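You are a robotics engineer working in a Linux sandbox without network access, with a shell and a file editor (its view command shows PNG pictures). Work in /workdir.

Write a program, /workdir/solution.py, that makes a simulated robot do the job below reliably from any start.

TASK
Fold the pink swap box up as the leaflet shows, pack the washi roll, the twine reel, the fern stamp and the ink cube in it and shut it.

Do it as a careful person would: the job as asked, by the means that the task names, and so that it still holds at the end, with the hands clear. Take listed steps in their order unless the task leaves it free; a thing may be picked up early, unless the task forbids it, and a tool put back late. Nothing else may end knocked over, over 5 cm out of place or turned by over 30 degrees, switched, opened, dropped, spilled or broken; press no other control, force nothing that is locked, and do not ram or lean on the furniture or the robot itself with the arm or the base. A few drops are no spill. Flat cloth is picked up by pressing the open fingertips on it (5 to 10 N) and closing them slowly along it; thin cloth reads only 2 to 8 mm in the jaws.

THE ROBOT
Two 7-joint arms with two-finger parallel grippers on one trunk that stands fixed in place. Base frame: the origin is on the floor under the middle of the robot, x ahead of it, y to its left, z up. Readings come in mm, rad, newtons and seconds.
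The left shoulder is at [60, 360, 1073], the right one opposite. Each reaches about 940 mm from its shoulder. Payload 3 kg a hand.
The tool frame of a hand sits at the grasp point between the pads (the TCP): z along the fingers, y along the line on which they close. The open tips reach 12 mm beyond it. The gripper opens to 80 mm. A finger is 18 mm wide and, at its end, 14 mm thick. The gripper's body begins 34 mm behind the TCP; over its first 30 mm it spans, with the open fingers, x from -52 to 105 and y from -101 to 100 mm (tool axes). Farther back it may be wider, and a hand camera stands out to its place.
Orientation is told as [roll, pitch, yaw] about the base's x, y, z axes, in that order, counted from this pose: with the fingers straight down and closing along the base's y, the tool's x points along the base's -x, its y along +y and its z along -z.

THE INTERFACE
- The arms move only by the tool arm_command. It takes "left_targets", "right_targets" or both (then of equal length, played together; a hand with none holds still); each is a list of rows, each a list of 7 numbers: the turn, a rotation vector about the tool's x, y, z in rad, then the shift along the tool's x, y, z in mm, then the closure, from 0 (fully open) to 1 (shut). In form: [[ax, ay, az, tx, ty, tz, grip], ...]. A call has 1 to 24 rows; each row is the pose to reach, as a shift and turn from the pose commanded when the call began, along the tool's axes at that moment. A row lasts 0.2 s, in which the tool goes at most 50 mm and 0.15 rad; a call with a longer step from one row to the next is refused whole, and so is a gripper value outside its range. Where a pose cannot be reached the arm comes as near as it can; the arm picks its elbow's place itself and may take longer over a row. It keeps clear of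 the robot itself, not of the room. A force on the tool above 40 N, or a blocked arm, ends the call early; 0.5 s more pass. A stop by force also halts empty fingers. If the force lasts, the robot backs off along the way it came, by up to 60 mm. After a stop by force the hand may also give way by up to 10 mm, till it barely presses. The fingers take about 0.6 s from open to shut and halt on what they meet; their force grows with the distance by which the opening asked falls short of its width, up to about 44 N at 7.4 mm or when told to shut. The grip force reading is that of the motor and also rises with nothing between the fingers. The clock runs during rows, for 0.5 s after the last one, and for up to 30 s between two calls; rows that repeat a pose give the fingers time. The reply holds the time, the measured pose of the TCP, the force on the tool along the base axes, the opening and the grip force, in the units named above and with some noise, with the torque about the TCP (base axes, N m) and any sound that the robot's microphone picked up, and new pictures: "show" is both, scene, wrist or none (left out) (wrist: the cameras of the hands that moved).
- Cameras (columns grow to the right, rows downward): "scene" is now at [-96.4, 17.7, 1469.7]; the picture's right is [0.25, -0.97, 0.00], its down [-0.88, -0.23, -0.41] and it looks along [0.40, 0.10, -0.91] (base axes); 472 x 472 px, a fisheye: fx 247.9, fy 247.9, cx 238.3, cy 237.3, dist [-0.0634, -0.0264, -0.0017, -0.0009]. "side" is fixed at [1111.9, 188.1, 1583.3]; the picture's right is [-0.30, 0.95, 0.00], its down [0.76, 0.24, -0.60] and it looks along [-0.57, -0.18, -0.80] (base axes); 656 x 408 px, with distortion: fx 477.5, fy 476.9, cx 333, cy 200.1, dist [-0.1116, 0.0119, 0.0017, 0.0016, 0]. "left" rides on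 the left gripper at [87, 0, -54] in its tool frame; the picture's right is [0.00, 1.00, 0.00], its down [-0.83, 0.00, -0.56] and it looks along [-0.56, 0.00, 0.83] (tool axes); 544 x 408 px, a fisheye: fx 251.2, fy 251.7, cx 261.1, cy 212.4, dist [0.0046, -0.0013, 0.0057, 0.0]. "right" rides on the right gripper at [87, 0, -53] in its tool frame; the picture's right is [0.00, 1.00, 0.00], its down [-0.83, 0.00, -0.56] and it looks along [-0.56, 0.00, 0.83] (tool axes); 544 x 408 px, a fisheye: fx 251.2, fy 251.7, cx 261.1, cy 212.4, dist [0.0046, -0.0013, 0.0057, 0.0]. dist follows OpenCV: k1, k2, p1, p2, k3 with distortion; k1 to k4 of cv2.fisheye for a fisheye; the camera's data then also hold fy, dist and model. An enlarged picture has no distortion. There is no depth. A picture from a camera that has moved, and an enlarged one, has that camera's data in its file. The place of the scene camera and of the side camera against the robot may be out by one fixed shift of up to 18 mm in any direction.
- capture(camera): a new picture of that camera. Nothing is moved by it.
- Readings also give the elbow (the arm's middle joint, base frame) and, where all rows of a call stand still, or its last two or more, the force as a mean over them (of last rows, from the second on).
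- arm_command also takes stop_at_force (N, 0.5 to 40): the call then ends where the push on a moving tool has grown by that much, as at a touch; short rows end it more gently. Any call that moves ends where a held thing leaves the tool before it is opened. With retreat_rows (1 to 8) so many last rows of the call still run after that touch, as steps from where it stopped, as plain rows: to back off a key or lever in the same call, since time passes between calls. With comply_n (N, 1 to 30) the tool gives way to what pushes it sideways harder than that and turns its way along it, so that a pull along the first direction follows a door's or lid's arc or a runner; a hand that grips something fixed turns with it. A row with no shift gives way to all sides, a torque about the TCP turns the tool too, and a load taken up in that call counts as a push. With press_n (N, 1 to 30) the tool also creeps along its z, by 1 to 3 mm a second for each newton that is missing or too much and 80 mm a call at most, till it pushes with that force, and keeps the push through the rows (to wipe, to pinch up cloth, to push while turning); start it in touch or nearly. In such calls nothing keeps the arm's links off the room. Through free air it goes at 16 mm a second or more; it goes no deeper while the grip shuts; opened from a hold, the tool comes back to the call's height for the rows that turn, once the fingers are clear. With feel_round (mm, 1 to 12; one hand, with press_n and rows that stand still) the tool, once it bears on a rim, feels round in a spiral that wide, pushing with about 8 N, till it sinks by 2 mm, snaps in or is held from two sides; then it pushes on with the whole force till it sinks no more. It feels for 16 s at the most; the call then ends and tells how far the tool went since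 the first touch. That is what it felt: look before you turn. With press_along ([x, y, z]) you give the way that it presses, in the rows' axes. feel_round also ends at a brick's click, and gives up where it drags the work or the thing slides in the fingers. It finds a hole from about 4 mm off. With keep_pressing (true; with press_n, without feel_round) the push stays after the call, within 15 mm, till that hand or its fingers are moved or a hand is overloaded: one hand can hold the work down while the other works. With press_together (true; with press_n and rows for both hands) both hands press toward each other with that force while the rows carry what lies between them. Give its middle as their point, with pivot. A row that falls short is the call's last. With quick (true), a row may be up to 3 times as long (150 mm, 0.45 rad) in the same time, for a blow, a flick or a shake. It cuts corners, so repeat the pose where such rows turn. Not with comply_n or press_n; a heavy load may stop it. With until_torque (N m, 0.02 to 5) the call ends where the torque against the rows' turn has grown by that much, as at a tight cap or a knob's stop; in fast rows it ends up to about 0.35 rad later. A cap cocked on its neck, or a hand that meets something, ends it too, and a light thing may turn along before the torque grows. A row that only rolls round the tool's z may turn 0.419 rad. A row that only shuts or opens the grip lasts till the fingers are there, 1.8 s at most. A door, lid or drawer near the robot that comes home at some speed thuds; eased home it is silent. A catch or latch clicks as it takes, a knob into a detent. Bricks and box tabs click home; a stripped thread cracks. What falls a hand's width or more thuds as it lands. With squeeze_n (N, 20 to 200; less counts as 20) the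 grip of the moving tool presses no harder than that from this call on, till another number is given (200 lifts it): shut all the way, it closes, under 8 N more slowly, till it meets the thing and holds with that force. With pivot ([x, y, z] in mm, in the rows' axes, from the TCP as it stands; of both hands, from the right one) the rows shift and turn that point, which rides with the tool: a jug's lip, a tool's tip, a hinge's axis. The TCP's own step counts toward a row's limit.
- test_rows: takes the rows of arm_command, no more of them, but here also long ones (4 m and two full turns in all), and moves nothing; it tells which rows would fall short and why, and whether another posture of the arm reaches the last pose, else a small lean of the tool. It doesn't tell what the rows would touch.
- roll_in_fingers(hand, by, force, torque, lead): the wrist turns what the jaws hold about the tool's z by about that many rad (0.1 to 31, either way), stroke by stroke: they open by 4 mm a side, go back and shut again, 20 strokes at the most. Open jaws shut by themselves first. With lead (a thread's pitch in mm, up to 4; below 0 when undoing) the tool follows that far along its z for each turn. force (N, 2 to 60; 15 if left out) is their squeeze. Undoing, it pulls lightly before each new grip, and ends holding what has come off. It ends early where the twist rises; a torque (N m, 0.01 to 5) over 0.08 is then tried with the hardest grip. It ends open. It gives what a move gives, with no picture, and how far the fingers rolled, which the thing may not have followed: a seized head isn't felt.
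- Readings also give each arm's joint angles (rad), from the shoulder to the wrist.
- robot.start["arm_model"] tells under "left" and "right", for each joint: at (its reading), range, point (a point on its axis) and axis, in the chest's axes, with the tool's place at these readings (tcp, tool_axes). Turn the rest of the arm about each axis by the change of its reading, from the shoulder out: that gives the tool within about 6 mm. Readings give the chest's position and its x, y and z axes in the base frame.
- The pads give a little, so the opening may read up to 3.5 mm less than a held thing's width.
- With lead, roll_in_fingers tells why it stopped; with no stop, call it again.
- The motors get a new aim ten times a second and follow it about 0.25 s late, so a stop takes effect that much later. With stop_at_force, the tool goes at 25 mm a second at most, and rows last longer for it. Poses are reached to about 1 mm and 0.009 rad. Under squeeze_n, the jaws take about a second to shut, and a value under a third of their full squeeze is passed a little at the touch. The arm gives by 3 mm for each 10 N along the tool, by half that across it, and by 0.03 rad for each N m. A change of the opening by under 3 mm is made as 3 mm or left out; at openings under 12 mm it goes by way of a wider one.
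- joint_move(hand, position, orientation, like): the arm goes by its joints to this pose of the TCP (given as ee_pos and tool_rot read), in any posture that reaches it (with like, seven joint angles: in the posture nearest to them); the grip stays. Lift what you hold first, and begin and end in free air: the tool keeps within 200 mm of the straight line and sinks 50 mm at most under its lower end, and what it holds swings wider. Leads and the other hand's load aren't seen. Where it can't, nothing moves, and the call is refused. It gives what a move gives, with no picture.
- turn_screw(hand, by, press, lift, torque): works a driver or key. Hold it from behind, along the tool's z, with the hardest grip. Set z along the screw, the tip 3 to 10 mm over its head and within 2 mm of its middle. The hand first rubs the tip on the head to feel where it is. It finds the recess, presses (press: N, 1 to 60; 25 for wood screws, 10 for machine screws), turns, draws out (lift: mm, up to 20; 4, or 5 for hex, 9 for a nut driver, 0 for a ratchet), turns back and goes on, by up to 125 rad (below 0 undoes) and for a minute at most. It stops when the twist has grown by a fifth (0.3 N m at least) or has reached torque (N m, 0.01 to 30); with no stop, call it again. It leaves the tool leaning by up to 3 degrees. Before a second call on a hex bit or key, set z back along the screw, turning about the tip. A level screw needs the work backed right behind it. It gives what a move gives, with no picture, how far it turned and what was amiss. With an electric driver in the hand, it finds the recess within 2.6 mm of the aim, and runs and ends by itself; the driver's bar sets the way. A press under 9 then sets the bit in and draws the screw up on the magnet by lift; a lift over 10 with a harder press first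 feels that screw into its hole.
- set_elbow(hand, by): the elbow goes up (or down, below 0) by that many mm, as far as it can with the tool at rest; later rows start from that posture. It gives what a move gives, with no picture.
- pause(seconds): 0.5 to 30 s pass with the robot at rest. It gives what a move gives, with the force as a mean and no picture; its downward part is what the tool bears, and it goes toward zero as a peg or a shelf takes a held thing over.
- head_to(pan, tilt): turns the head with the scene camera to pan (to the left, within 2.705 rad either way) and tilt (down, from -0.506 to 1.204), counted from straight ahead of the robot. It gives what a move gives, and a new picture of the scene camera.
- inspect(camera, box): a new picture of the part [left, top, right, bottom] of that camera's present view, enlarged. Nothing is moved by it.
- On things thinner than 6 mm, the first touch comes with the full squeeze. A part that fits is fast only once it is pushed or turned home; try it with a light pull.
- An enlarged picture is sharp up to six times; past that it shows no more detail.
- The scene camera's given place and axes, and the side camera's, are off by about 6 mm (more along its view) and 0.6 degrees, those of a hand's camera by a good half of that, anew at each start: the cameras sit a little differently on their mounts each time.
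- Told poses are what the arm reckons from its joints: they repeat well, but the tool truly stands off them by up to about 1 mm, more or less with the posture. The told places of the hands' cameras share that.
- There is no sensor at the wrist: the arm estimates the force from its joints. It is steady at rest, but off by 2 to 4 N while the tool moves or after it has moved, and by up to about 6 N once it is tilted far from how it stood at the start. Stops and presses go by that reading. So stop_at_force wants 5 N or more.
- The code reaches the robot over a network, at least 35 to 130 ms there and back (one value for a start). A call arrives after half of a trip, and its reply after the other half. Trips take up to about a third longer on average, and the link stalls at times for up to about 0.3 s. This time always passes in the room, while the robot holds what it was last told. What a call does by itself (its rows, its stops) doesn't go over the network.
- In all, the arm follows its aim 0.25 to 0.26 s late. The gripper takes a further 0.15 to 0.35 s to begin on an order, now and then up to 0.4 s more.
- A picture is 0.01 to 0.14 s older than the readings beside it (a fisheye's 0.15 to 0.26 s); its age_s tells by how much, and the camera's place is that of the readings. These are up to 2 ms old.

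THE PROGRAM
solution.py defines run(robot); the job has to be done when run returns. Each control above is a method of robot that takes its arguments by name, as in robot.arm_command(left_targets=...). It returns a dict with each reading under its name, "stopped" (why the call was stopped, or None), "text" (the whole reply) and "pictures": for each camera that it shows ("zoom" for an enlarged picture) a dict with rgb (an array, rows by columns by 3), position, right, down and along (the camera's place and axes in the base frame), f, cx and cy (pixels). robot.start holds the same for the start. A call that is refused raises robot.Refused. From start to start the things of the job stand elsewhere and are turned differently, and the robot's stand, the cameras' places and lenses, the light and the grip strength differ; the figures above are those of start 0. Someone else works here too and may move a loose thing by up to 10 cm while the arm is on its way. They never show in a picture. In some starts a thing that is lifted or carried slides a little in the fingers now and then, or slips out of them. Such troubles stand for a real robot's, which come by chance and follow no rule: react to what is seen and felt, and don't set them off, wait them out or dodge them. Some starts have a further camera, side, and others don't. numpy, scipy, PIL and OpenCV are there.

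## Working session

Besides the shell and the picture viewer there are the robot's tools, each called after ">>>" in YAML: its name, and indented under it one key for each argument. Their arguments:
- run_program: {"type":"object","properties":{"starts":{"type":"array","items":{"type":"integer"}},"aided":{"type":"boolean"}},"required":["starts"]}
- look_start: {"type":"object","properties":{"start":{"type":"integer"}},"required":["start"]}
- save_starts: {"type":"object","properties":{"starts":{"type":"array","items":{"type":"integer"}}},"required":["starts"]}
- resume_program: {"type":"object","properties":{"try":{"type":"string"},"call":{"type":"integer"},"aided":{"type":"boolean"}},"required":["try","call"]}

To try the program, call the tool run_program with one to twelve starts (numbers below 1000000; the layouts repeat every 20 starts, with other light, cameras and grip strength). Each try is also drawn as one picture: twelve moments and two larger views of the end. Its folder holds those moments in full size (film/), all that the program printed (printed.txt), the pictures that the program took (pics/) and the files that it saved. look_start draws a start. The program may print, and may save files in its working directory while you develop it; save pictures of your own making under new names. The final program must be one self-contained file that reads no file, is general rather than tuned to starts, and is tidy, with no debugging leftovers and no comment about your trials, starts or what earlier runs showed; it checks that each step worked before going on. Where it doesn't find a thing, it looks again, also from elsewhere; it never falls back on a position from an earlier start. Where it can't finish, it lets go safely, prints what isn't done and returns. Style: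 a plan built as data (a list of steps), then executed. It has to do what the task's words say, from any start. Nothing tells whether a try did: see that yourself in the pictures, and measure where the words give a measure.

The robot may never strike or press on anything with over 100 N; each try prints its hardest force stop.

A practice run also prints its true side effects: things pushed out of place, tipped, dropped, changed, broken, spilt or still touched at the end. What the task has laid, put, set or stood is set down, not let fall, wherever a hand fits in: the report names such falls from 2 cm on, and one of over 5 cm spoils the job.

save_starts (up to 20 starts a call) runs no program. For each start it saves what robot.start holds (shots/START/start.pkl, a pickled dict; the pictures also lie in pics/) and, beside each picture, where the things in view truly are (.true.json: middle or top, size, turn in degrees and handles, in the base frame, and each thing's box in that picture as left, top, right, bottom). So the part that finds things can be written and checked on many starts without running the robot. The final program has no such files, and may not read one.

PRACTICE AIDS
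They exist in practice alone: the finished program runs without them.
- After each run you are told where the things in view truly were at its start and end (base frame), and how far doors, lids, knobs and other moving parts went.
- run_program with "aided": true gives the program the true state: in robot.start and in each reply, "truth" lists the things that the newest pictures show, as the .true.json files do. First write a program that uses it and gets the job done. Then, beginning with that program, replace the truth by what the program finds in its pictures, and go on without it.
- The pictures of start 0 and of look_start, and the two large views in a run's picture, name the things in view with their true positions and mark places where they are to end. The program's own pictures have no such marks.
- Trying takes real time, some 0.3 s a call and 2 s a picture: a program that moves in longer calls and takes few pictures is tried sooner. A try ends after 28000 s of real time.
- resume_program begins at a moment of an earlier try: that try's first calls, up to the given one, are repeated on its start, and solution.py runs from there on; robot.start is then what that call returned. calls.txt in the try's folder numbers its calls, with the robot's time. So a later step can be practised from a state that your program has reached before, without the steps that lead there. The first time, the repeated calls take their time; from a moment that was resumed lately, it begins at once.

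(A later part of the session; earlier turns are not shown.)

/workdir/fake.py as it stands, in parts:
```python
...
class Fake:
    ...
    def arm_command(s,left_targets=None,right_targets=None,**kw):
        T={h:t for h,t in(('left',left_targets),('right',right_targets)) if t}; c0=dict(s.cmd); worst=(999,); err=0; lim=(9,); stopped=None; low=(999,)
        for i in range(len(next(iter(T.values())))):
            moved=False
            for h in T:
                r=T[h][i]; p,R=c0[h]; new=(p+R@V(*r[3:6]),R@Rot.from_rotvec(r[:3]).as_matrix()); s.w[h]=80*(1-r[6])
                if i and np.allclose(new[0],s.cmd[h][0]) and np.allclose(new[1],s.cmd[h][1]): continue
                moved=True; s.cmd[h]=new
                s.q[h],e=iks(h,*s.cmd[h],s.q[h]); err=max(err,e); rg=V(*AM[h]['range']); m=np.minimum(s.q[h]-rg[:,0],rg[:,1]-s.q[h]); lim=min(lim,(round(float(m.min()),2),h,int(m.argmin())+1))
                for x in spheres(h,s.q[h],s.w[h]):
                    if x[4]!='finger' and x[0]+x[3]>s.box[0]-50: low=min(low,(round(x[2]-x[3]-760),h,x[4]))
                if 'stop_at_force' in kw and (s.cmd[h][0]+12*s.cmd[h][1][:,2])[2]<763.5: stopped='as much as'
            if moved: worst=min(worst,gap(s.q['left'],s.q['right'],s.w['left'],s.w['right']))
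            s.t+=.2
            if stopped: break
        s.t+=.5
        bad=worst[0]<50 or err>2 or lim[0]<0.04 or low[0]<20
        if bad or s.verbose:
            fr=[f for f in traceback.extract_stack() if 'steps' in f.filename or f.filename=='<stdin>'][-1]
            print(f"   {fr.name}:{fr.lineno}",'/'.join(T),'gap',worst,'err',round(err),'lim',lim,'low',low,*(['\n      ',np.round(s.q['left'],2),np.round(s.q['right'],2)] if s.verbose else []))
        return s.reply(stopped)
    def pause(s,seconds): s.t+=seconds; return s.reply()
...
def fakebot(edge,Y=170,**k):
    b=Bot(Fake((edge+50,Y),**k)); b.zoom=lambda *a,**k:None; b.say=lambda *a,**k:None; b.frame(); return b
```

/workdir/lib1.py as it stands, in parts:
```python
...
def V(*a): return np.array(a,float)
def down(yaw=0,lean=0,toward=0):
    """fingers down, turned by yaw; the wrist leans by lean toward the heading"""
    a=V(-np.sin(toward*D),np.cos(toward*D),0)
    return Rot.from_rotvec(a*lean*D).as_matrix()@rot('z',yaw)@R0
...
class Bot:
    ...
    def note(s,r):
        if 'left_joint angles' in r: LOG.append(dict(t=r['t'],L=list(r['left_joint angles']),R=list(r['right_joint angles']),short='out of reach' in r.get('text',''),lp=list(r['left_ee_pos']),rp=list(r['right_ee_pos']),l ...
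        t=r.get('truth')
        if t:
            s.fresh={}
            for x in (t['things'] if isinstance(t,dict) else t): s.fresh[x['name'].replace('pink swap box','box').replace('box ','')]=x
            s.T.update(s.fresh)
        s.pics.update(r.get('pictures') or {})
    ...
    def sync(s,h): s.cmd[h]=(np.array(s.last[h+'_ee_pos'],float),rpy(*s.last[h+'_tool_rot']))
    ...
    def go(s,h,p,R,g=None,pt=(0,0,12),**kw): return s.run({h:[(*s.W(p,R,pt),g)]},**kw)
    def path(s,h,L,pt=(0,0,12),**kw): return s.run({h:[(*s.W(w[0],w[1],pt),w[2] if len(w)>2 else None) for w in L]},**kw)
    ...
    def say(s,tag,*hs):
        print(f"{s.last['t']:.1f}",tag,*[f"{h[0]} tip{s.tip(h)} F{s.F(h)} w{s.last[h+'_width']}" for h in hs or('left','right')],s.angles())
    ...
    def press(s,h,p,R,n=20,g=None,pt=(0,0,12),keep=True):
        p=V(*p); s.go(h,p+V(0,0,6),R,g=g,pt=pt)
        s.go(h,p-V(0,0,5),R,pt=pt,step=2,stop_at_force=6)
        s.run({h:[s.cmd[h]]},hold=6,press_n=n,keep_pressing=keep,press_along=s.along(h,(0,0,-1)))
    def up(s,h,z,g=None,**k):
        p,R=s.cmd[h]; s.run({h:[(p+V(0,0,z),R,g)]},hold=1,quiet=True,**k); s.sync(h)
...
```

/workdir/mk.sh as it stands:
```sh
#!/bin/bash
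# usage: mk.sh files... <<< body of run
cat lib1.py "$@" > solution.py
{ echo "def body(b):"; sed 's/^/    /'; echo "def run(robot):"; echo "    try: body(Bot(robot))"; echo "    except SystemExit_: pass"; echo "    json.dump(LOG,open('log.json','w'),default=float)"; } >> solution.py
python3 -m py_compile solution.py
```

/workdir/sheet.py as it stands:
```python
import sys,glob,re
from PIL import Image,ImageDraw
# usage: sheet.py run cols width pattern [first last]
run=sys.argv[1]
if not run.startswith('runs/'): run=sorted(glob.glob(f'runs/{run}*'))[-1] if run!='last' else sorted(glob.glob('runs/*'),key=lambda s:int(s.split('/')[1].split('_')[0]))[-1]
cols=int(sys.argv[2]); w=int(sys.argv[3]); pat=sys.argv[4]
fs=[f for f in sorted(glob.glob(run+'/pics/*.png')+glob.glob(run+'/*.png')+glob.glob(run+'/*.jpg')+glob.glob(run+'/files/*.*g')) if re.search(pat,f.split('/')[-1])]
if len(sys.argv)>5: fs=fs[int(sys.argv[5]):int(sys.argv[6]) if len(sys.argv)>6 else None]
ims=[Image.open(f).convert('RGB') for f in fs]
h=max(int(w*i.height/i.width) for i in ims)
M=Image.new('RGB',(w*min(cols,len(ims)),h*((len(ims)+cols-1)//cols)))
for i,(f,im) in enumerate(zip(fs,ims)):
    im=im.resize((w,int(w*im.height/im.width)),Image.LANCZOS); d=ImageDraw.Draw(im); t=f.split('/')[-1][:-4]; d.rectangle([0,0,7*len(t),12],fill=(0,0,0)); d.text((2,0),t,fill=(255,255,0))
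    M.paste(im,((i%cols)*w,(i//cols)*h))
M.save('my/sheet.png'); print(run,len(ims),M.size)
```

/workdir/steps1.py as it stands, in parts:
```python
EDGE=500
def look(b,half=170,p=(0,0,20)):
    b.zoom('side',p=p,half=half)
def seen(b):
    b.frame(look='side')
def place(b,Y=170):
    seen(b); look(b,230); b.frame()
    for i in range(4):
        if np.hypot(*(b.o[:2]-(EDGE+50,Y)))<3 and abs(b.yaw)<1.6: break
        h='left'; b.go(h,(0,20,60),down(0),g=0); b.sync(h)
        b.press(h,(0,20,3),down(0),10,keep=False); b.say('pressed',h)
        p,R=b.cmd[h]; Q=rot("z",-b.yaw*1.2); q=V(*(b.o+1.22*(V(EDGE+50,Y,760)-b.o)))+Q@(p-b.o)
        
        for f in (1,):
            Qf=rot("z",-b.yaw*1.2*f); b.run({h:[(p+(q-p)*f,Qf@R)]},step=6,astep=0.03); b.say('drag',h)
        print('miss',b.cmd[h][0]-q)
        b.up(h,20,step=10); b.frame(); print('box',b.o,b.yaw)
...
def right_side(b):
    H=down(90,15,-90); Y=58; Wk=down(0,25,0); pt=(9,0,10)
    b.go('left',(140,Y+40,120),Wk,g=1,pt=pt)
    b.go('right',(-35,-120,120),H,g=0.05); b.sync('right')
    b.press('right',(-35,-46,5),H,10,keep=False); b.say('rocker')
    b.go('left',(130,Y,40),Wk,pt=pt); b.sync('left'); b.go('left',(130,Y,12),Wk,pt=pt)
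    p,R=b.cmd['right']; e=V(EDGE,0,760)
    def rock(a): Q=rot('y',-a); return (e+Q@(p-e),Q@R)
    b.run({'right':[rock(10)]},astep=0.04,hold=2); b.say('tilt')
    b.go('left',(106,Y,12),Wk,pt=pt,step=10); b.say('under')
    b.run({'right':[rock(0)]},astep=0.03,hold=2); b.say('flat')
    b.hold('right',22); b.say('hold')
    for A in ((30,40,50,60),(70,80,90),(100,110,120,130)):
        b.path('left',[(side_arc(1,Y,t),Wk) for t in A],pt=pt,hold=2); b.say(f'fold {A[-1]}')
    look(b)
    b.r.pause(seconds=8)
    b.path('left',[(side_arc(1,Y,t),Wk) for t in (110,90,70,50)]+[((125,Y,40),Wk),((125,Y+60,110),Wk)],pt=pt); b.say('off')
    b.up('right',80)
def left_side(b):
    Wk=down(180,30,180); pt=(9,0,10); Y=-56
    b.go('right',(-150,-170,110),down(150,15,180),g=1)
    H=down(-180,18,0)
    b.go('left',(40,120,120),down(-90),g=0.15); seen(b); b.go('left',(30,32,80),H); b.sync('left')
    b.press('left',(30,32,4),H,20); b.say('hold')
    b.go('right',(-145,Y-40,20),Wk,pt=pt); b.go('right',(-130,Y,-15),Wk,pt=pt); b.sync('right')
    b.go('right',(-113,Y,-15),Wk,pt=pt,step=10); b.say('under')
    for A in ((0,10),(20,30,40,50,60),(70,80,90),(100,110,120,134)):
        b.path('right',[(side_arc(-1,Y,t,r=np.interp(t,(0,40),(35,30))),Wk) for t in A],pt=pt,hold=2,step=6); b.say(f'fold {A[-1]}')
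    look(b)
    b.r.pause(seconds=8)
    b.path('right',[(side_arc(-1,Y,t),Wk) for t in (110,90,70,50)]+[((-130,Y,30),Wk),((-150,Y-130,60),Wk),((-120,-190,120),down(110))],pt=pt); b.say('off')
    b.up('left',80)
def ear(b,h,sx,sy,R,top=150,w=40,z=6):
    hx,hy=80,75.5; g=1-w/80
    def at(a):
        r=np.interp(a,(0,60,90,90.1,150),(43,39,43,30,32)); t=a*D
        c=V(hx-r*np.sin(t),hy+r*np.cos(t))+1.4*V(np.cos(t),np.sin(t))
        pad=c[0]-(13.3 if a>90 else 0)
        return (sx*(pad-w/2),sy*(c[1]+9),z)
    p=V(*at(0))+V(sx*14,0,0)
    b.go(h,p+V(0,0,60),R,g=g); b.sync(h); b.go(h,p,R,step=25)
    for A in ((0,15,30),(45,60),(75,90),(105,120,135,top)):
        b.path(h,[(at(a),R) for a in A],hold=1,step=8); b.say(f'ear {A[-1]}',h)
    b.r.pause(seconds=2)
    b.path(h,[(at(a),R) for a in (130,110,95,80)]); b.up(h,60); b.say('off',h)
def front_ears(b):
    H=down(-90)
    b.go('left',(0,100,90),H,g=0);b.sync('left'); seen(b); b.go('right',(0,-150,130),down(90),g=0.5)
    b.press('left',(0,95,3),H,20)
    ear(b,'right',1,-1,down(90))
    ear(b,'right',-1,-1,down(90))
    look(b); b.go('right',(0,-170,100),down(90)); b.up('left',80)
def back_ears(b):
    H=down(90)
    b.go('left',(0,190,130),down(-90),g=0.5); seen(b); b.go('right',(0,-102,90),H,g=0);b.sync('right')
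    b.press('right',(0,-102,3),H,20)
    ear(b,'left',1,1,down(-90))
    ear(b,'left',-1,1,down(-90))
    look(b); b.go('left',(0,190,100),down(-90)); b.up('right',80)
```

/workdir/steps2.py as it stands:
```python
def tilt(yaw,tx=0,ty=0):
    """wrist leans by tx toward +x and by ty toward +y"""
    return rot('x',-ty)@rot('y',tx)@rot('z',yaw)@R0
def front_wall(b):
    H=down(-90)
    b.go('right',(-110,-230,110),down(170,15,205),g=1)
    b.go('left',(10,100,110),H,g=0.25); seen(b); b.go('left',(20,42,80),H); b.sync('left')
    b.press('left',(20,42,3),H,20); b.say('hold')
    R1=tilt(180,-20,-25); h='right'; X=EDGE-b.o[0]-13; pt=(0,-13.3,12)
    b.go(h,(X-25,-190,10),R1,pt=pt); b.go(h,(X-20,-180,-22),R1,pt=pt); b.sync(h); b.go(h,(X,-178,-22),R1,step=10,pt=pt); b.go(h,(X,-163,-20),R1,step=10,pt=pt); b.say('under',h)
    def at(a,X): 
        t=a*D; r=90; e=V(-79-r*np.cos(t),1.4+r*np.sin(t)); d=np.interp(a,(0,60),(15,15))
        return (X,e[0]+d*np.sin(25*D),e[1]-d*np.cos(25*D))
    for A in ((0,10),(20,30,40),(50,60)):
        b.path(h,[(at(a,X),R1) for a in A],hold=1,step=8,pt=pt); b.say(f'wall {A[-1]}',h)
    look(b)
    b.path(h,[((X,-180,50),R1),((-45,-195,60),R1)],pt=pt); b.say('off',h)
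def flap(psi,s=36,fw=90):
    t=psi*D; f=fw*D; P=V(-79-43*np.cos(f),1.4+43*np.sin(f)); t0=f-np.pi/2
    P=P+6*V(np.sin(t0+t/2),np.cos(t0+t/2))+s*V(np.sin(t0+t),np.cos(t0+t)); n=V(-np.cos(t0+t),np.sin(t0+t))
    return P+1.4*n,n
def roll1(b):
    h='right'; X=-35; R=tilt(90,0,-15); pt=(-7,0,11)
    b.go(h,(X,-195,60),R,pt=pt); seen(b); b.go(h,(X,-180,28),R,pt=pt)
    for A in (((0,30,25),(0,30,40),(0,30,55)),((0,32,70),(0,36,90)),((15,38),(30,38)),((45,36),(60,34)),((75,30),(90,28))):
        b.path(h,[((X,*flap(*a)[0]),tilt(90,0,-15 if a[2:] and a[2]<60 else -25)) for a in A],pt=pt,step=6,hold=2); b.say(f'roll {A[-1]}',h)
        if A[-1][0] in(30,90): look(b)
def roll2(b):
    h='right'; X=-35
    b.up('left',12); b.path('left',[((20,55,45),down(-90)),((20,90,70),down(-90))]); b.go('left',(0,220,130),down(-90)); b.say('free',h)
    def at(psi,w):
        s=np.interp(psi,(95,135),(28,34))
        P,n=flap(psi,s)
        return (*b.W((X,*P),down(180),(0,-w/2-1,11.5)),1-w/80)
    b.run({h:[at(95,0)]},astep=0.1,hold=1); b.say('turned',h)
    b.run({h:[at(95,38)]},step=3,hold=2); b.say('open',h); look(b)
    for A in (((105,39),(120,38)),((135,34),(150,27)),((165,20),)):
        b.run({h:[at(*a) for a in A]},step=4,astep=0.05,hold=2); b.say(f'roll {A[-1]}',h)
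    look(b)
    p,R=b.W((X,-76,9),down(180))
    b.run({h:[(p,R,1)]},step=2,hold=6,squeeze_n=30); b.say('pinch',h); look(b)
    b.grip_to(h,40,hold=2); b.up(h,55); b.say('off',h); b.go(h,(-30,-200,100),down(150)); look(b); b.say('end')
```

```bash
cd /workdir; python3 - <<'E'
s=open('steps1.py').read()
s=s.replace("EDGE=500\n","EDGE=500; IN=40\n").replace("EDGE+50","EDGE+IN")
s=s.replace("def place(b,Y=170):","def place(b,Y=170,X=None):\n    X=X or EDGE+IN").replace("(EDGE+IN,Y)","(X,Y)").replace("V(EDGE+IN,Y,760)","V(X,Y,760)")
s=s.replace("h='left'; b.go(h,(0,20,60),down(0),g=0); b.sync(h)","h='left'; b.go(h,(10,10,70),down(-180),g=0); b.sync(h)").replace("b.press(h,(0,20,3),down(0),10","b.press(h,(10,10,3),down(-180),10").replace("down(-180),g=0); b.sync(h)","down(0),g=0); b.sync(h)").replace("down(-180),10","down(0),10")
s=s.replace("(-35,-120,120)","(-25,-120,120)").replace("(-35,-46,5)","(-25,-46,5)")
s=s.replace("(100,110,120,130)):","(100,110,120,130),(140,150,160)):").replace("(100,110,120,134)):","(100,110,120,130),(140,150,160)):")
s=s.replace("b.r.pause(seconds=8)","b.note(b.r.pause(seconds=12)); b.say('held')").replace("for t in (110,90,70,50)]","for t in (140,120,100,80,60)]")
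s=s.replace("top=150","top=140").replace("(105,120,135,top)","(105,120,130,top)").replace("b.r.pause(seconds=2)","b.r.pause(seconds=6)")
s=s.replace("b.go('left',(0,100,90),H,g=0)","b.go('left',(12,100,90),H,g=0.25)").replace("(0,95,3)","(12,95,3)").replace("b.go('right',(0,-102,90),H,g=0)","b.go('right',(12,-102,90),H,g=0.25)").replace("(0,-102,3)","(12,-102,3)")
open('steps1.py','w').write(s)
s=open('steps2.py').read()
s=s[:s.index('def front_wall')]+'''def flap(psi,s=36,fw=90):
    t=psi*D; f=fw*D; P=V(-79-43*np.cos(f),1.4+43*np.sin(f)); t0=f-np.pi/2
    P=P+6*V(np.sin(t0+t/2),np.cos(t0+t/2))+s*V(np.sin(t0+t),np.cos(t0+t)); n=V(-np.cos(t0+t),np.sin(t0+t))
    return P+1.4*n,n
def front_wall(b):
    H=down(-90); R=tilt(90,0,-25); h='right'; pt=(-7,0,11)
    b.go(h,(-70,-200,110),R,g=1)
    b.go('left',(10,100,110),H,g=0.25); seen(b); b.go('left',(20,45,80),H); b.sync('left')
    b.press('left',(20,45,3),H,20); b.say('hold')
    X=EDGE-b.o[0]-25
    b.go(h,(X,-182,30),R,pt=pt); b.sync(h); b.go(h,(X,-182,-12),R,pt=pt); b.go(h,(X,-163,-12),R,step=10,pt=pt); b.say('under',h)
    def at(a,X):
        t=a*D; e=V(-79-90*np.cos(t),1.4+90*np.sin(t))
        return (X,e[0]+12*np.sin(25*D),e[1]-12*np.cos(25*D))
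    for A in ((0,10),(20,30,40)):
        b.path(h,[(at(a,X),R) for a in A],hold=1,step=8,pt=pt); b.say(f'wall {A[-1]}',h)
    b.path(h,[(at(50,X+10),R),(at(60,X+20),R),((-35,*flap(0,36,75)[0]),R),((-35,*flap(0,36,90)[0]),R)],hold=1,step=8,pt=pt); b.say('wall up',h)
def roll1(b):
    h='right'; X=-35; R=tilt(90,0,-25); pt=(-7,0,11)
    for A in (((15,38),(30,38)),((45,36),(60,34)),((75,30),(90,28))):
        b.path(h,[((X,*flap(*a)[0]),R) for a in A],pt=pt,step=6,hold=2); b.say(f'roll {A[-1]}',h)
        if A[-1][0] in(30,90): look(b)
'''+s[s.index('def roll2'):]
open('steps2.py','w').write(s)
E
sed -i 's/b=Bot(Fake((edge+50,Y)/b=Bot(Fake((edge+40,Y)/; s/s.box\[0\]-50/s.box[0]-40/' fake.py
cat > t1.py <<'E'
from fake import *
import sys
for edge,Y in ((355,182),(420,170),(500,253),(558,171)):
    print('EDGE',edge,Y)
    g=dict(globals()); [exec(compile(open(f).read(),f,'exec'),g) for f in sorted(__import__('glob').glob('steps[0-9].py'))]; g['EDGE']=edge
    b=fakebot(edge,Y); b.go('left',(0,20,60),down(0))
    [g[f](b) for f in sys.argv[1:]]
E
python3 t1.py right_side left_side front_ears back_ears front_wall roll1 roll2 | awk '{k=$1 $2; if(k!=p) print; p=k}'
```

```text
EDGE 355 182
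   right_side:34 left gap (40, 'body', 'body') err 0 lim (0.81, 'left', 4) low (39, 'left', 'lbox')
   right_side:37 left gap (13, 'body', 'body') err 0 lim (0.68, 'left', 4) low (46, 'left', 'lbox')
   left_side:48 right gap (46, 'body', 'cam') err 0 lim (0.83, 'right', 4) low (110, 'right', 'cam')
   left_side:51 right gap (41, 'body', 'cam') err 0 lim (0.35, 'right', 4) low (107, 'right', 'cam')
   ear:61 left gap (108, 'lbox', 'lbox') err 87 lim (0.0, 'left', 4) low (113, 'left', 'body')
   roll1:24 right gap (47, 'wrist', 'lbox') err 0 lim (0.73, 'right', 4) low (72, 'right', 'cam')
   roll2:28 left gap (43, 'lbox', 'lbox') err 0 lim (0.28, 'left', 4) low (62, 'left', 'body')
EDGE 420 170
   right_side:34 left gap (40, 'body', 'body') err 0 lim (1.07, 'left', 4) low (39, 'left', 'lbox')
   right_side:37 left gap (13, 'body', 'body') err 0 lim (0.92, 'left', 4) low (46, 'left', 'lbox')
   left_side:48 right gap (46, 'body', 'cam') err 0 lim (0.88, 'right', 4) low (110, 'right', 'cam')
   left_side:51 right gap (41, 'body', 'cam') err 0 lim (0.4, 'right', 4) low (107, 'right', 'cam')
   roll1:24 right gap (47, 'wrist', 'lbox') err 0 lim (0.81, 'right', 6) low (72, 'right', 'cam')
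   roll2:28 left gap (43, 'lbox', 'lbox') err 0 lim (0.49, 'left', 4) low (63, 'left', 'body')
EDGE 500 253
   right_side:34 left gap (40, 'body', 'body') err 0 lim (0.93, 'left', 2) low (39, 'left', 'lbox')
   right_side:37 left gap (13, 'body', 'body') err 0 lim (0.9, 'left', 2) low (46, 'left', 'lbox')
   left_side:48 right gap (46, 'body', 'cam') err 0 lim (0.95, 'right', 2) low (110, 'right', 'cam')
   left_side:51 right gap (41, 'body', 'cam') err 0 lim (0.73, 'right', 4) low (107, 'right', 'cam')
   ear:63 right gap (42, 'j6', 'wrist') err 0 lim (0.82, 'right', 2) low (53, 'right', 'body')
   ear:65 right gap (48, 'j6', 'wrist') err 0 lim (0.82, 'right', 2) low (53, 'right', 'body')
   roll1:24 right gap (47, 'j6', 'lbox') err 0 lim (0.97, 'right', 6) low (88, 'right', 'cam')
   roll2:28 left gap (43, 'lbox', 'lbox') err 0 lim (0.68, 'left', 4) low (63, 'left', 'body')
EDGE 558 171
   right_side:34 left gap (40, 'body', 'body') err 0 lim (0.7, 'left', 2) low (39, 'left', 'lbox')
   right_side:37 left gap (13, 'body', 'body') err 0 lim (0.63, 'left', 2) low (46, 'left', 'lbox')
   left_side:48 right gap (46, 'body', 'cam') err 0 lim (1.01, 'right', 2) low (110, 'right', 'cam')
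   left_side:51 right gap (41, 'body', 'cam') err 0 lim (0.66, 'right', 4) low (107, 'right', 'cam')
   roll1:24 right gap (47, 'wrist', 'lbox') err 0 lim (1.02, 'right', 6) low (72, 'right', 'cam')
   roll2:28 left gap (43, 'lbox', 'lbox') err 0 lim (0.94, 'left', 4) low (63, 'left', 'body')
```

```bash
cd /workdir; sed -i 's/H=down(90,15,-90); Y=58/H=down(90,20,-90); Y=62/; s/(-25,-46,5)/(-25,-50,6)/' steps1.py; sed -i 's/for edge,Y in .*/for edge,Y in eval(__import__("os").environ.get("T","((355,182),(420,170),(500,253),(558,171))")):/' t1.py; T='((500,170),)' python3 t1.py right_side left_side | awk '{k=$1 $2; if(k!=p) print; p=k}'; T='((500,170),)' python3 t1.py right_side left_side | sort -k4 | grep -E "gap \(([0-3]?[0-9]|-)," ; ./mk.sh steps1.py steps2.py <<'E'
place(b,Y=140); right_side(b); left_side(b); front_ears(b); back_ears(b); b.go('right',(0,-170,120),down(90)); b.say('ears')
E
```

```text
EDGE 500 170
   right_side:34 left gap (49, 'body', 'body') err 0 lim (0.9, 'left', 2) low (39, 'left', 'lbox')
   right_side:37 left gap (24, 'body', 'body') err 0 lim (0.87, 'left', 2) low (46, 'left', 'lbox')
   left_side:48 right gap (46, 'body', 'cam') err 0 lim (1.02, 'right', 4) low (110, 'right', 'cam')
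   left_side:51 right gap (41, 'body', 'cam') err 0 lim (0.54, 'right', 4) low (107, 'right', 'cam')
   right_side:34 left gap (21, 'body', 'body') err 0 lim (1.03, 'left', 2) low (37, 'left', 'lbox')
   right_side:37 left gap (24, 'body', 'body') err 0 lim (0.87, 'left', 2) low (46, 'left', 'lbox')
   right_side:34 left gap (27, 'body', 'body') err 0 lim (1.01, 'left', 2) low (50, 'left', 'lbox')
   left_side:48 right gap (34, 'body', 'cam') err 0 lim (1.02, 'right', 6) low (98, 'right', 'cam')
   right_side:34 left gap (39, 'body', 'body') err 0 lim (0.97, 'left', 2) low (53, 'left', 'lbox')
```

>>> run_program:
  starts: [0]
  aided: true

```text
start 0: the program ran to its end; ended at 216 s after 113 calls; force stops 0; side effects: none; picture: runs/028_start0/film.png
truly, at the start (base frame, mm): pink swap box middle [646.0, 144.0, 761.0], turned -1.0 degrees; washi roll middle [679.0, -223.0, 774.0], turned -100.0 degrees; pink swap box inside top [646.0, 146.0, 763.0], turned -1.0 degrees; twine reel middle [665.0, -301.0, 779.0], turned -100.0 degrees; fern stamp middle [601.0, -209.0, 775.0], turned -96.0 degrees; ink cube middle [587.0, -287.0, 774.0], turned -105.0 degrees; pink swap box back wall middle [647.0, 245.0, 761.0], turned to -0.0 degrees (shut 90.0, open 0.0); box leaflet middle [855.0, 217.0, 883.0], turned -89.0 degrees; pink swap box right side middle [742.0, 143.0, 761.0], turned to 0.0 degrees (shut 90.0, open 0.0); pink swap box left side middle [551.0, 145.0, 761.0], turned to 0.0 degrees (shut 90.0, open 0.0); pink swap box right back ear middle [743.0, 243.0, 761.0], turned to 0.0 degrees (shut 90.0, open 0.0); pink swap box left back ear middle [552.0, 245.0, 761.0], turned to 0.0 degrees (shut 90.0, open 0.0); pink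 swap box front wall middle [645.0, 43.0, 761.0], turned to -0.0 degrees (shut 90.0, open 0.0); pink swap box lid middle [648.0, 340.0, 761.0], turned to 0.0 degrees (shut 90.0, open 0.0); pink swap box wall top middle [645.0, 19.0, 761.0], turned to 0.0 degrees (shut 90.0, open 0.0); pink swap box right lid wing middle [734.0, 342.0, 761.0], turned to 0.0 degrees (shut 90.0, open 0.0)
truly, at the end (base frame, mm): pink swap box middle [546.0, 140.0, 762.0], turned 1.0 degrees; washi roll middle [679.0, -223.0, 774.0], turned -100.0 degrees; pink swap box inside top [546.0, 142.0, 763.0], turned 1.0 degrees; twine reel middle [665.0, -301.0, 779.0], turned -100.0 degrees; fern stamp middle [601.0, -209.0, 775.0], turned -96.0 degrees; ink cube middle [587.0, -287.0, 774.0], turned -105.0 degrees; pink swap box lid middle [543.0, 337.0, 761.0], turned to 0.1 degrees (shut 90.0, open 0.0); pink swap box inner wall middle [548.0, -10.0, 762.0], turned to -0.0 degrees (shut 90.0, open 0.0); pink swap box wall top middle [548.0, 15.0, 762.0], turned to 0.2 degrees (shut 90.0, open 0.0); pink swap box right lid wing middle [629.0, 341.0, 762.0], turned to 0.0 degrees (shut 90.0, open 0.0); pink swap box left lid wing middle [457.0, 338.0, 762.0], turned to 0.0 degrees (shut 90.0, open 0.0); pink swap box back wall middle [544.0, 241.0, 762.0], turned to -0.1 degrees (shut 90.0, open 0.0); pink swap box front wall middle [548.0, 40.0, 761.0], turned to 0.0 degrees (shut 90.0, open 0.0); pink swap box lid flap middle [541.0, 428.0, 762.0], turned to 0.0 degrees (shut 90.0, open 0.0); pink swap box left front ear middle [493.0, 64.0, 790.0], turned to 89.7 degrees (shut 90.0, open 0.0); pink swap box right front ear middle [602.0, 64.0, 790.0], turned to 86.7 degrees (shut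 90.0, open 0.0)
truly, parts that move: pink swap box back wall turns from 90 (shut) to 0 (open) degrees: -0 at the start, -1.3 to 0.3 on the way, -0.1 at the end; pink swap box right side turns from 90 (shut) to 0 (open) degrees: 0 at the start, 0 to 144.8 on the way, 72.9 at the end; pink swap box left side turns from 90 (shut) to 0 (open) degrees: 0 at the start, 0 to 145.9 on the way, 72.7 at the end; pink swap box right back ear turns from 90 (shut) to 0 (open) degrees: 0 at the start, -24.6 to 151.6 on the way, 87.8 at the end; pink swap box left back ear turns from 90 (shut) to 0 (open) degrees: 0 at the start, -27.7 to 157.2 on the way, 92.1 at the end; pink swap box front wall turns from 90 (shut) to 0 (open) degrees: -0 at the start, -0 to 5.5 on the way, 0 at the end; pink swap box lid turns from 90 (shut) to 0 (open) degrees: 0 at the start, 0 to 0.1 on the way, 0.1 at the end; pink swap box wall top turns from 90 (shut) to 0 (open) degrees: 0 at the start, 0 to 0.2 on the way, 0.2 at the end
 -2.7 -1. ] w40.0 Lbackear=-12.7 Lfrontear=55.6 Lside=87.4 Rbackear=-10.3 Rfrontear=89.4 | box [545.0, 140.0, 762.0] 1.0 tilt 0
152.5 ear 90 r tip[-16.8 -86.5   6.7] F[-0.2 -3.  -0.1] w40.0 Lbackear=-12.7 Lfrontear=94.2 Lside=89.0 Rbackear=-10.3 Rfrontear=90.7 | box [545.0, 140.0, 762.0] 1.0 tilt 0
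154.3 ear 140 r tip[-25.1 -61.2   6.7] F[ 0.5 -0.9 -0.9] w40.0 Lbackear=-12.7 Lfrontear=153.4 Lside=74.1 Rbackear=-10.3 Rfrontear=89.4 | box [545.0, 140.0, 761.0] 1.0 tilt 0
163.3 off r tip[-19.1 -93.5  66.7] F[-0.8  0.4 -0.4] w40.0 Lbackear=-12.7 Lfrontear=89.8 Rbackear=-10.3 Rfrontear=86.7 Rside=73.0 | box [545.0, 140.0, 761.0] 1.0 tilt 0
177.9 ear 30 l tip[ 40.8 121.1   5.3] F[ 1.1 -0.8 -0.9] w40.3 Lfrontear=89.7 Rbackear=26.3 Rfrontear=86.7 Rside=83.4 | box [546.0, 141.0, 762.0] 1.0 tilt 0
179.4 ear 60 l tip[ 26.4 106.1   5.1] F[ 1.1 -0.  -0.8] w40.3 Lbackear=-12.7 Lfrontear=89.7 Rbackear=57.7 Rfrontear=86.7 | box [546.0, 141.0, 762.0] 1.0 tilt 0
181.0 ear 90 l tip[17.4 87.   5.6] F[ 0.2  0.9 -1.3] w40.3 Lbackear=-12.7 Lfrontear=89.7 Rbackear=95.1 Rfrontear=86.7 Rside=85.3 | box [546.0, 141.0, 762.0] 1.0 tilt 0
182.8 ear 140 l tip[25.2 61.3  5.4] F[-0.2 -0.7 -0.2] w40.0 Lbackear=-12.7 Lfrontear=89.7 Lside=73.6 Rbackear=151.6 Rfrontear=86.7 Rside=73.2 | box [546.0, 141.0, 762.0] 1.0 tilt 0
191.9 off l tip[18.7 93.2 65.5] F[ 0.2 -1.3 -0.4] w40.3 Lbackear=-12.7 Lfrontear=89.7 Rbackear=87.8 Rfrontear=86.7 Rside=72.9 | box [546.0, 141.0, 762.0] 1.0 tilt 0
197.2 ear 30 l tip[-41.5 120.9   5.7] F[ 0.5  1.1 -1.2] w40.3 Lbackear=24.1 Lfrontear=89.7 Rbackear=87.8 Rfrontear=86.7 | box [546.0, 141.0, 762.0] 1.0 tilt 0
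199.5 ear 60 l tip[-28.1 106.4   5.6] F[-0.3  0.6 -0.2] w40.3 Lbackear=54.5 Lfrontear=89.7 Rbackear=87.8 Rfrontear=86.7 | box [546.0, 141.0, 762.0] 1.0 tilt 0
201.1 ear 90 l tip[-18.1  87.    5.4] F[-1.   2.2 -1.5] w40.3 Lbackear=94.5 Lfrontear=89.7 Lside=84.4 Rbackear=87.8 Rfrontear=86.7 | box [546.0, 141.0, 762.0] 1.0 tilt 0
202.8 ear 140 l tip[-26.5  61.8   6.4] F[0.7 0.7 0. ] w40.0 Lbackear=157.2 Lfrontear=89.7 Lside=72.9 Rbackear=87.8 Rfrontear=86.7 Rside=72.9 | box [546.0, 141.0, 762.0] 1.0 tilt 0
211.9 off l tip[-20.8  94.3  65.6] F[ 0.4 -0.4  0.4] w40.3 Lbackear=92.1 Lfrontear=89.7 Lside=72.7 Rbackear=87.8 Rfrontear=86.7 Rside=72.9 | box [546.0, 141.0, 762.0] 1.0 tilt 0
216.2 ears l tip[  0.7 189.6  99.9] F[-0.  -1.   0.1] w40.3 r tip[  -0.7 -169.9  118.9] F[-0.2  1.7 -0.6] w59.8 Lfrontear=89.7 Rfrontear=86.7 | box [546.0, 140.0, 762.0] 1.0 tilt 0
```

```bash
cd /workdir; tail -8 runs/028_start0/calls.txt | tr '\n' ';'; cat >> steps1.py <<'E'
def sides_up(b):
    h='left'; R=down(-90); w=50; g=1-w/80
    for sx in (-1,1):
        b.go(h,(sx*(98-w/2),45,66),R,g=g); b.go(h,(sx*(98-w/2),45,22),R,g=g); b.go(h,(sx*(74.4-w/2),45,22),R,step=6,hold=2); b.say('side',h)
        b.go(h,(sx*(90-w/2),45,22),R,step=6); b.go(h,(sx*(90-w/2),45,66),R); b.say('off',h)
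    look(b); b.go('left',(0,190,100),down(-90)); b.up('right',80)
E
./mk.sh steps1.py steps2.py <<'E'
seen(b); sides_up(b); front_wall(b); roll1(b); roll2(b)
E
```

```text
106 202.8 s arm_command;107 209.4 s pause;108 210.8 s arm_command;109 211.9 s arm_command;110 212.0 s inspect;111 213.2 s arm_command;112 214.3 s arm_command;113 216.2 s arm_command;
```

>>> resume_program:
  try: "runs/028_start0"
  call: 110
  aided: true

```text
start 0: the program ran to its end; ended at 265 s after 41 calls; force stops 1, the hardest at 44 N; side effects: swap box inner is still touched; picture: runs/029_start0/film.png
truly, at the start (base frame, mm): pink swap box middle [646.0, 144.0, 761.0], turned -1.0 degrees; washi roll middle [679.0, -223.0, 774.0], turned -100.0 degrees; pink swap box inside top [646.0, 146.0, 763.0], turned -1.0 degrees; twine reel middle [665.0, -301.0, 779.0], turned -100.0 degrees; fern stamp middle [601.0, -209.0, 775.0], turned -96.0 degrees; ink cube middle [587.0, -287.0, 774.0], turned -105.0 degrees; pink swap box back wall middle [647.0, 245.0, 761.0], turned to -0.0 degrees (shut 90.0, open 0.0); box leaflet middle [855.0, 217.0, 883.0], turned -89.0 degrees; pink swap box right side middle [742.0, 143.0, 761.0], turned to 0.0 degrees (shut 90.0, open 0.0); pink swap box left side middle [551.0, 145.0, 761.0], turned to 0.0 degrees (shut 90.0, open 0.0); pink swap box right back ear middle [743.0, 243.0, 761.0], turned to 0.0 degrees (shut 90.0, open 0.0); pink swap box left back ear middle [552.0, 245.0, 761.0], turned to 0.0 degrees (shut 90.0, open 0.0); pink swap box front wall middle [645.0, 43.0, 761.0], turned to -0.0 degrees (shut 90.0, open 0.0); pink swap box lid middle [648.0, 340.0, 761.0], turned to 0.0 degrees (shut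 90.0, open 0.0); pink swap box wall top middle [645.0, 19.0, 761.0], turned to 0.0 degrees (shut 90.0, open 0.0); pink swap box right lid wing middle [734.0, 342.0, 761.0], turned to 0.0 degrees (shut 90.0, open 0.0)
truly, at the end (base frame, mm): pink swap box middle [564.0, 144.0, 762.0], turned 8.0 degrees; washi roll middle [679.0, -223.0, 774.0], turned -100.0 degrees; pink swap box inside top [563.0, 145.0, 763.0], turned 8.0 degrees; twine reel middle [665.0, -301.0, 779.0], turned -100.0 degrees; fern stamp middle [601.0, -209.0, 775.0], turned -96.0 degrees; ink cube middle [587.0, -287.0, 774.0], turned -105.0 degrees; pink swap box left front ear middle [527.0, 62.0, 784.0], turned to 89.3 degrees (shut 90.0, open 0.0); pink swap box inner wall middle [573.0, 72.0, 806.0], turned to 9.7 degrees (shut 90.0, open 0.0); pink swap box wall top middle [576.0, 49.0, 801.0], turned to 96.8 degrees (shut 90.0, open 0.0); pink swap box left side middle [490.0, 134.0, 783.0], turned to 88.5 degrees (shut 90.0, open 0.0); pink swap box front wall middle [576.0, 55.0, 781.0], turned to 62.0 degrees (shut 90.0, open 0.0); pink swap box right front ear middle [621.0, 75.0, 784.0], turned to 89.1 degrees (shut 90.0, open 0.0); pink swap box left back ear middle [504.0, 211.0, 784.0], turned to 91.8 degrees (shut 90.0, open 0.0); pink swap box lid middle [537.0, 338.0, 762.0], turned to 0.1 degrees (shut 90.0, open 0.0); pink swap box right side middle [637.0, 154.0, 784.0], turned to 88.5 degrees (shut 90.0, open 0.0); pink swap box lid flap middle [525.0, 428.0, 762.0], turned to 0.0 degrees (shut 90.0, open 0.0)
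truly, parts that move: pink swap box back wall turns from 90 (shut) to 0 (open) degrees: -0 at the start, -1.3 to 0.3 on the way, -0 at the end; pink swap box right side turns from 90 (shut) to 0 (open) degrees: 0 at the start, 0 to 144.8 on the way, 88.5 at the end; pink swap box left side turns from 90 (shut) to 0 (open) degrees: 0 at the start, 0 to 145.9 on the way, 88.5 at the end; pink swap box right back ear turns from 90 (shut) to 0 (open) degrees: 0 at the start, -24.6 to 151.6 on the way, 87.8 at the end; pink swap box left back ear turns from 90 (shut) to 0 (open) degrees: 0 at the start, -27.7 to 157.2 on the way, 91.8 at the end; pink swap box front wall turns from 90 (shut) to 0 (open) degrees: -0 at the start, -0 to 90.6 on the way, 62 at the end; pink swap box lid turns from 90 (shut) to 0 (open) degrees: 0 at the start, 0 to 0.1 on the way, 0.1 at the end; pink swap box wall top turns from 90 (shut) to 0 (open) degrees: 0 at the start, 0 to 98 on the way, 96.8 at the end
.7 Lbackear=92.1 Lfrontear=89.7 Lside=87.2 Rbackear=87.8 Rfrontear=86.7 Rside=85.5 walltop=4.5 | box [547.0, 140.0, 761.0] 1.0 tilt 0
241.8 wall 40 r tip[ -71.6 -148.4   44.5] F[-1.1 -1.1 -3.1] w0.0 frontwall=34.2 innerwall=7.5 Lbackear=92.1 Lfrontear=89.7 Lside=87.2 Rbackear=87.8 Rfrontear=86.7 Rside=85.5 walltop=8.5 | box [547.0, 140.0, 761.0] 1.0 tilt 0
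245.9 wall up r tip[-34.9 -85.4  81.8] F[ 1.6 -3.1  0.8] w0.0 frontwall=86.1 innerwall=6.4 Lbackear=92.1 Lfrontear=89.7 Lside=87.2 Rbackear=87.8 Rfrontear=89.0 Rside=85.4 walltop=7.4 | box [549.0, 140.0, 761.0] 2.0 tilt 0
247.6 roll (30, 38) r tip[-34.9 -65.2  79.9] F[ 2.1 -3.6  1.9] w0.0 frontwall=90.6 innerwall=13.0 Lbackear=92.1 Lfrontear=90.1 Lside=87.2 Rbackear=87.8 Rfrontear=90.6 Rside=85.4 walltop=19.0 | box [549.0, 140.0, 761.0] 2.0 tilt 0
249.5 roll (60, 34) r tip[-35.3 -50.9  65.1] F[1.4 0.3 4.1] w0.0 frontwall=90.6 innerwall=12.7 Lbackear=92.1 Lfrontear=90.2 Lside=87.2 Rbackear=87.8 Rfrontear=92.4 Rside=85.4 walltop=46.5 | box [549.0, 140.0, 761.0] 2.0 tilt 0
   OFF right 4.8
251.2 roll (90, 28) r tip[-35.5 -49.6  49.8] F[1.  1.3 8.9] w0.0 frontwall=85.9 innerwall=17.9 Lbackear=92.1 Lfrontear=89.5 Lside=87.5 Rbackear=87.8 Rfrontear=91.3 Rside=86.9 walltop=80.5 | box [549.0, 140.0, 761.0] 2.0 tilt 0
255.0 free r tip[-35.5 -50.   47.3] F[ 2.1 -0.5  4.3] w0.0 frontwall=85.3 innerwall=12.4 Lbackear=92.1 Lfrontear=89.2 Lside=88.8 Rfrontear=90.1 Rside=89.0 walltop=90.6 | box [549.0, 140.0, 762.0] 2.0 tilt 0
259.1 turned r tip[-34.6 -46.2  47. ] F[-3.   0.2  0.2] w0.0 frontwall=81.2 innerwall=10.8 Lbackear=92.0 Lfrontear=89.3 Lside=87.9 Rfrontear=89.3 Rside=87.9 walltop=88.1 | box [563.0, 145.0, 761.0] 8.0 tilt 0
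261.5 open r tip[-34.4 -65.4  48.2] F[-1.6  1.   2.8] w37.8 frontwall=64.4 innerwall=11.1 Lbackear=91.9 Lfrontear=87.7 Lside=87.2 Rfrontear=87.1 Rside=86.6 walltop=91.1 | box [562.0, 139.0, 762.0] 8.0 tilt 1
   OFF right 12.5
263.6 roll (120, 38) r tip[-34.  -64.1  44.6] F[-7.4 -4.9 26.5] w38.5 frontwall=64.7 innerwall=11.2 Lbackear=91.9 Lfrontear=89.9 Lside=90.2 Rfrontear=89.6 Rside=90.2 walltop=98.0 | box [562.0, 139.0, 761.0] 8.0 tilt 0
264.9 ABORT stopped in row 4 (right hand): the force on the tool passed its limit at 44 N (the readings are from l tip[ -0.8 219.9 130.6] F[-0.6  0.5 -0.3] w59.8 r tip[-32.4 -63.8  46.1] F[-1.2  1.1  5.2] w30.2 frontwall=64.3 innerwall=9.7 Lbackear=91.8 Lfrontear=90.4 Lside=88.5 Rfrontear=90.2 Rside=88.6 walltop=96.5 | box [564.0, 144.0, 762.0] 8.0 tilt 0
```

```bash
cd /workdir; cat > pr.sh <<'E'
#!/bin/bash
d=$(ls -d runs/* | sort -t/ -k2 -n | tail -1); cut -c1-${1:-260} $d/printed.txt | head -${2:-14}
E
chmod +x pr.sh; ./pr.sh 260 12; python3 sheet.py last 3 640 'zoom' -6
```

```text
215.8 side l tip[-49.6  44.5  22.4] F[-1.3 -1.8 -0.6] w50.4 Lbackear=92.1 Lfrontear=89.7 Lside=91.0 Rbackear=87.8 Rfrontear=86.7 Rside=72.9 | box [546.0, 141.0, 762.0] 1.0 tilt 0
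217.9 off l tip[-65.   45.1  66.7] F[ 0.4 -0.3 -0.2] w50.0 Lbackear=92.1 Lfrontear=89.7 Lside=87.2 Rbackear=87.8 Rfrontear=86.7 Rside=72.9 | box [546.0, 141.0, 762.0] 1.0 tilt 0
222.0 side l tip[49.8 45.  22.2] F[ 3.5 -0.2 -0.1] w50.4 Lbackear=92.1 Lfrontear=89.7 Lside=87.2 Rbackear=87.8 Rfrontear=86.7 Rside=92.1 | box [546.0, 141.0, 762.0] 1.0 tilt 0
224.1 off l tip[64.8 45.  66.4] F[ 0.7  1.3 -0.4] w50.0 Lbackear=92.1 Lfrontear=89.7 Lside=87.2 Rbackear=87.8 Rfrontear=86.7 Rside=86.4 | box [546.0, 141.0, 762.0] 1.0 tilt 0
235.2 hold l tip[20.5 45.   3.1] F[-2.9  1.3 18.1] w60.1 r tip[ -70.5 -199.1  109.9] F[-0.  -1.  -1.1] w0.0 Lbackear=92.1 Lfrontear=89.7 Lside=87.2 Rbackear=87.8 Rfrontear=86.7 Rside=85.5 | box [546.0, 140.0, 761.0] 1.0 tilt 0
238.4 under r tip[ -71.1 -171.1  -16. ] F[-2.2 -9.4 -0.9] w0.0 Lbackear=92.1 Lfrontear=89.7 Lside=87.2 Rbackear=87.8 Rfrontear=86.7 Rside=85.5 | box [546.0, 140.0, 761.0] 1.0 tilt 0
239.8 wall 10 r tip[ -71.6 -169.1    2.4] F[-1.5 -4.9 -1.5] w0.0 frontwall=8.0 innerwall=3.7 Lbackear=92.1 Lfrontear=89.7 Lside=87.2 Rbackear=87.8 Rfrontear=86.7 Rside=85.5 walltop=4.5 | box [547.0, 140.0, 761.0] 1.0 tilt 0
241.8 wall 40 r tip[ -71.6 -148.4   44.5] F[-1.1 -1.1 -3.1] w0.0 frontwall=34.2 innerwall=7.5 Lbackear=92.1 Lfrontear=89.7 Lside=87.2 Rbackear=87.8 Rfrontear=86.7 Rside=85.5 walltop=8.5 | box [547.0, 140.0, 761.0] 1.0 tilt 0
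245.9 wall up r tip[-34.9 -85.4  81.8] F[ 1.6 -3.1  0.8] w0.0 frontwall=86.1 innerwall=6.4 Lbackear=92.1 Lfrontear=89.7 Lside=87.2 Rbackear=87.8 Rfrontear=89.0 Rside=85.4 walltop=7.4 | box [549.0, 140.0, 761.0] 2.0 tilt 0
247.6 roll (30, 38) r tip[-34.9 -65.2  79.9] F[ 2.1 -3.6  1.9] w0.0 frontwall=90.6 innerwall=13.0 Lbackear=92.1 Lfrontear=90.1 Lside=87.2 Rbackear=87.8 Rfrontear=90.6 Rside=85.4 walltop=19.0 | box [549.0, 140.0, 761.0] 2.0 tilt 0
249.5 roll (60, 34) r tip[-35.3 -50.9  65.1] F[1.4 0.3 4.1] w0.0 frontwall=90.6 innerwall=12.7 Lbackear=92.1 Lfrontear=90.2 Lside=87.2 Rbackear=87.8 Rfrontear=92.4 Rside=85.4 walltop=46.5 | box [549.0, 140.0, 761.0] 2.0 tilt 0
   OFF right 4.8
runs/029_start0 6 (1920, 802)
```

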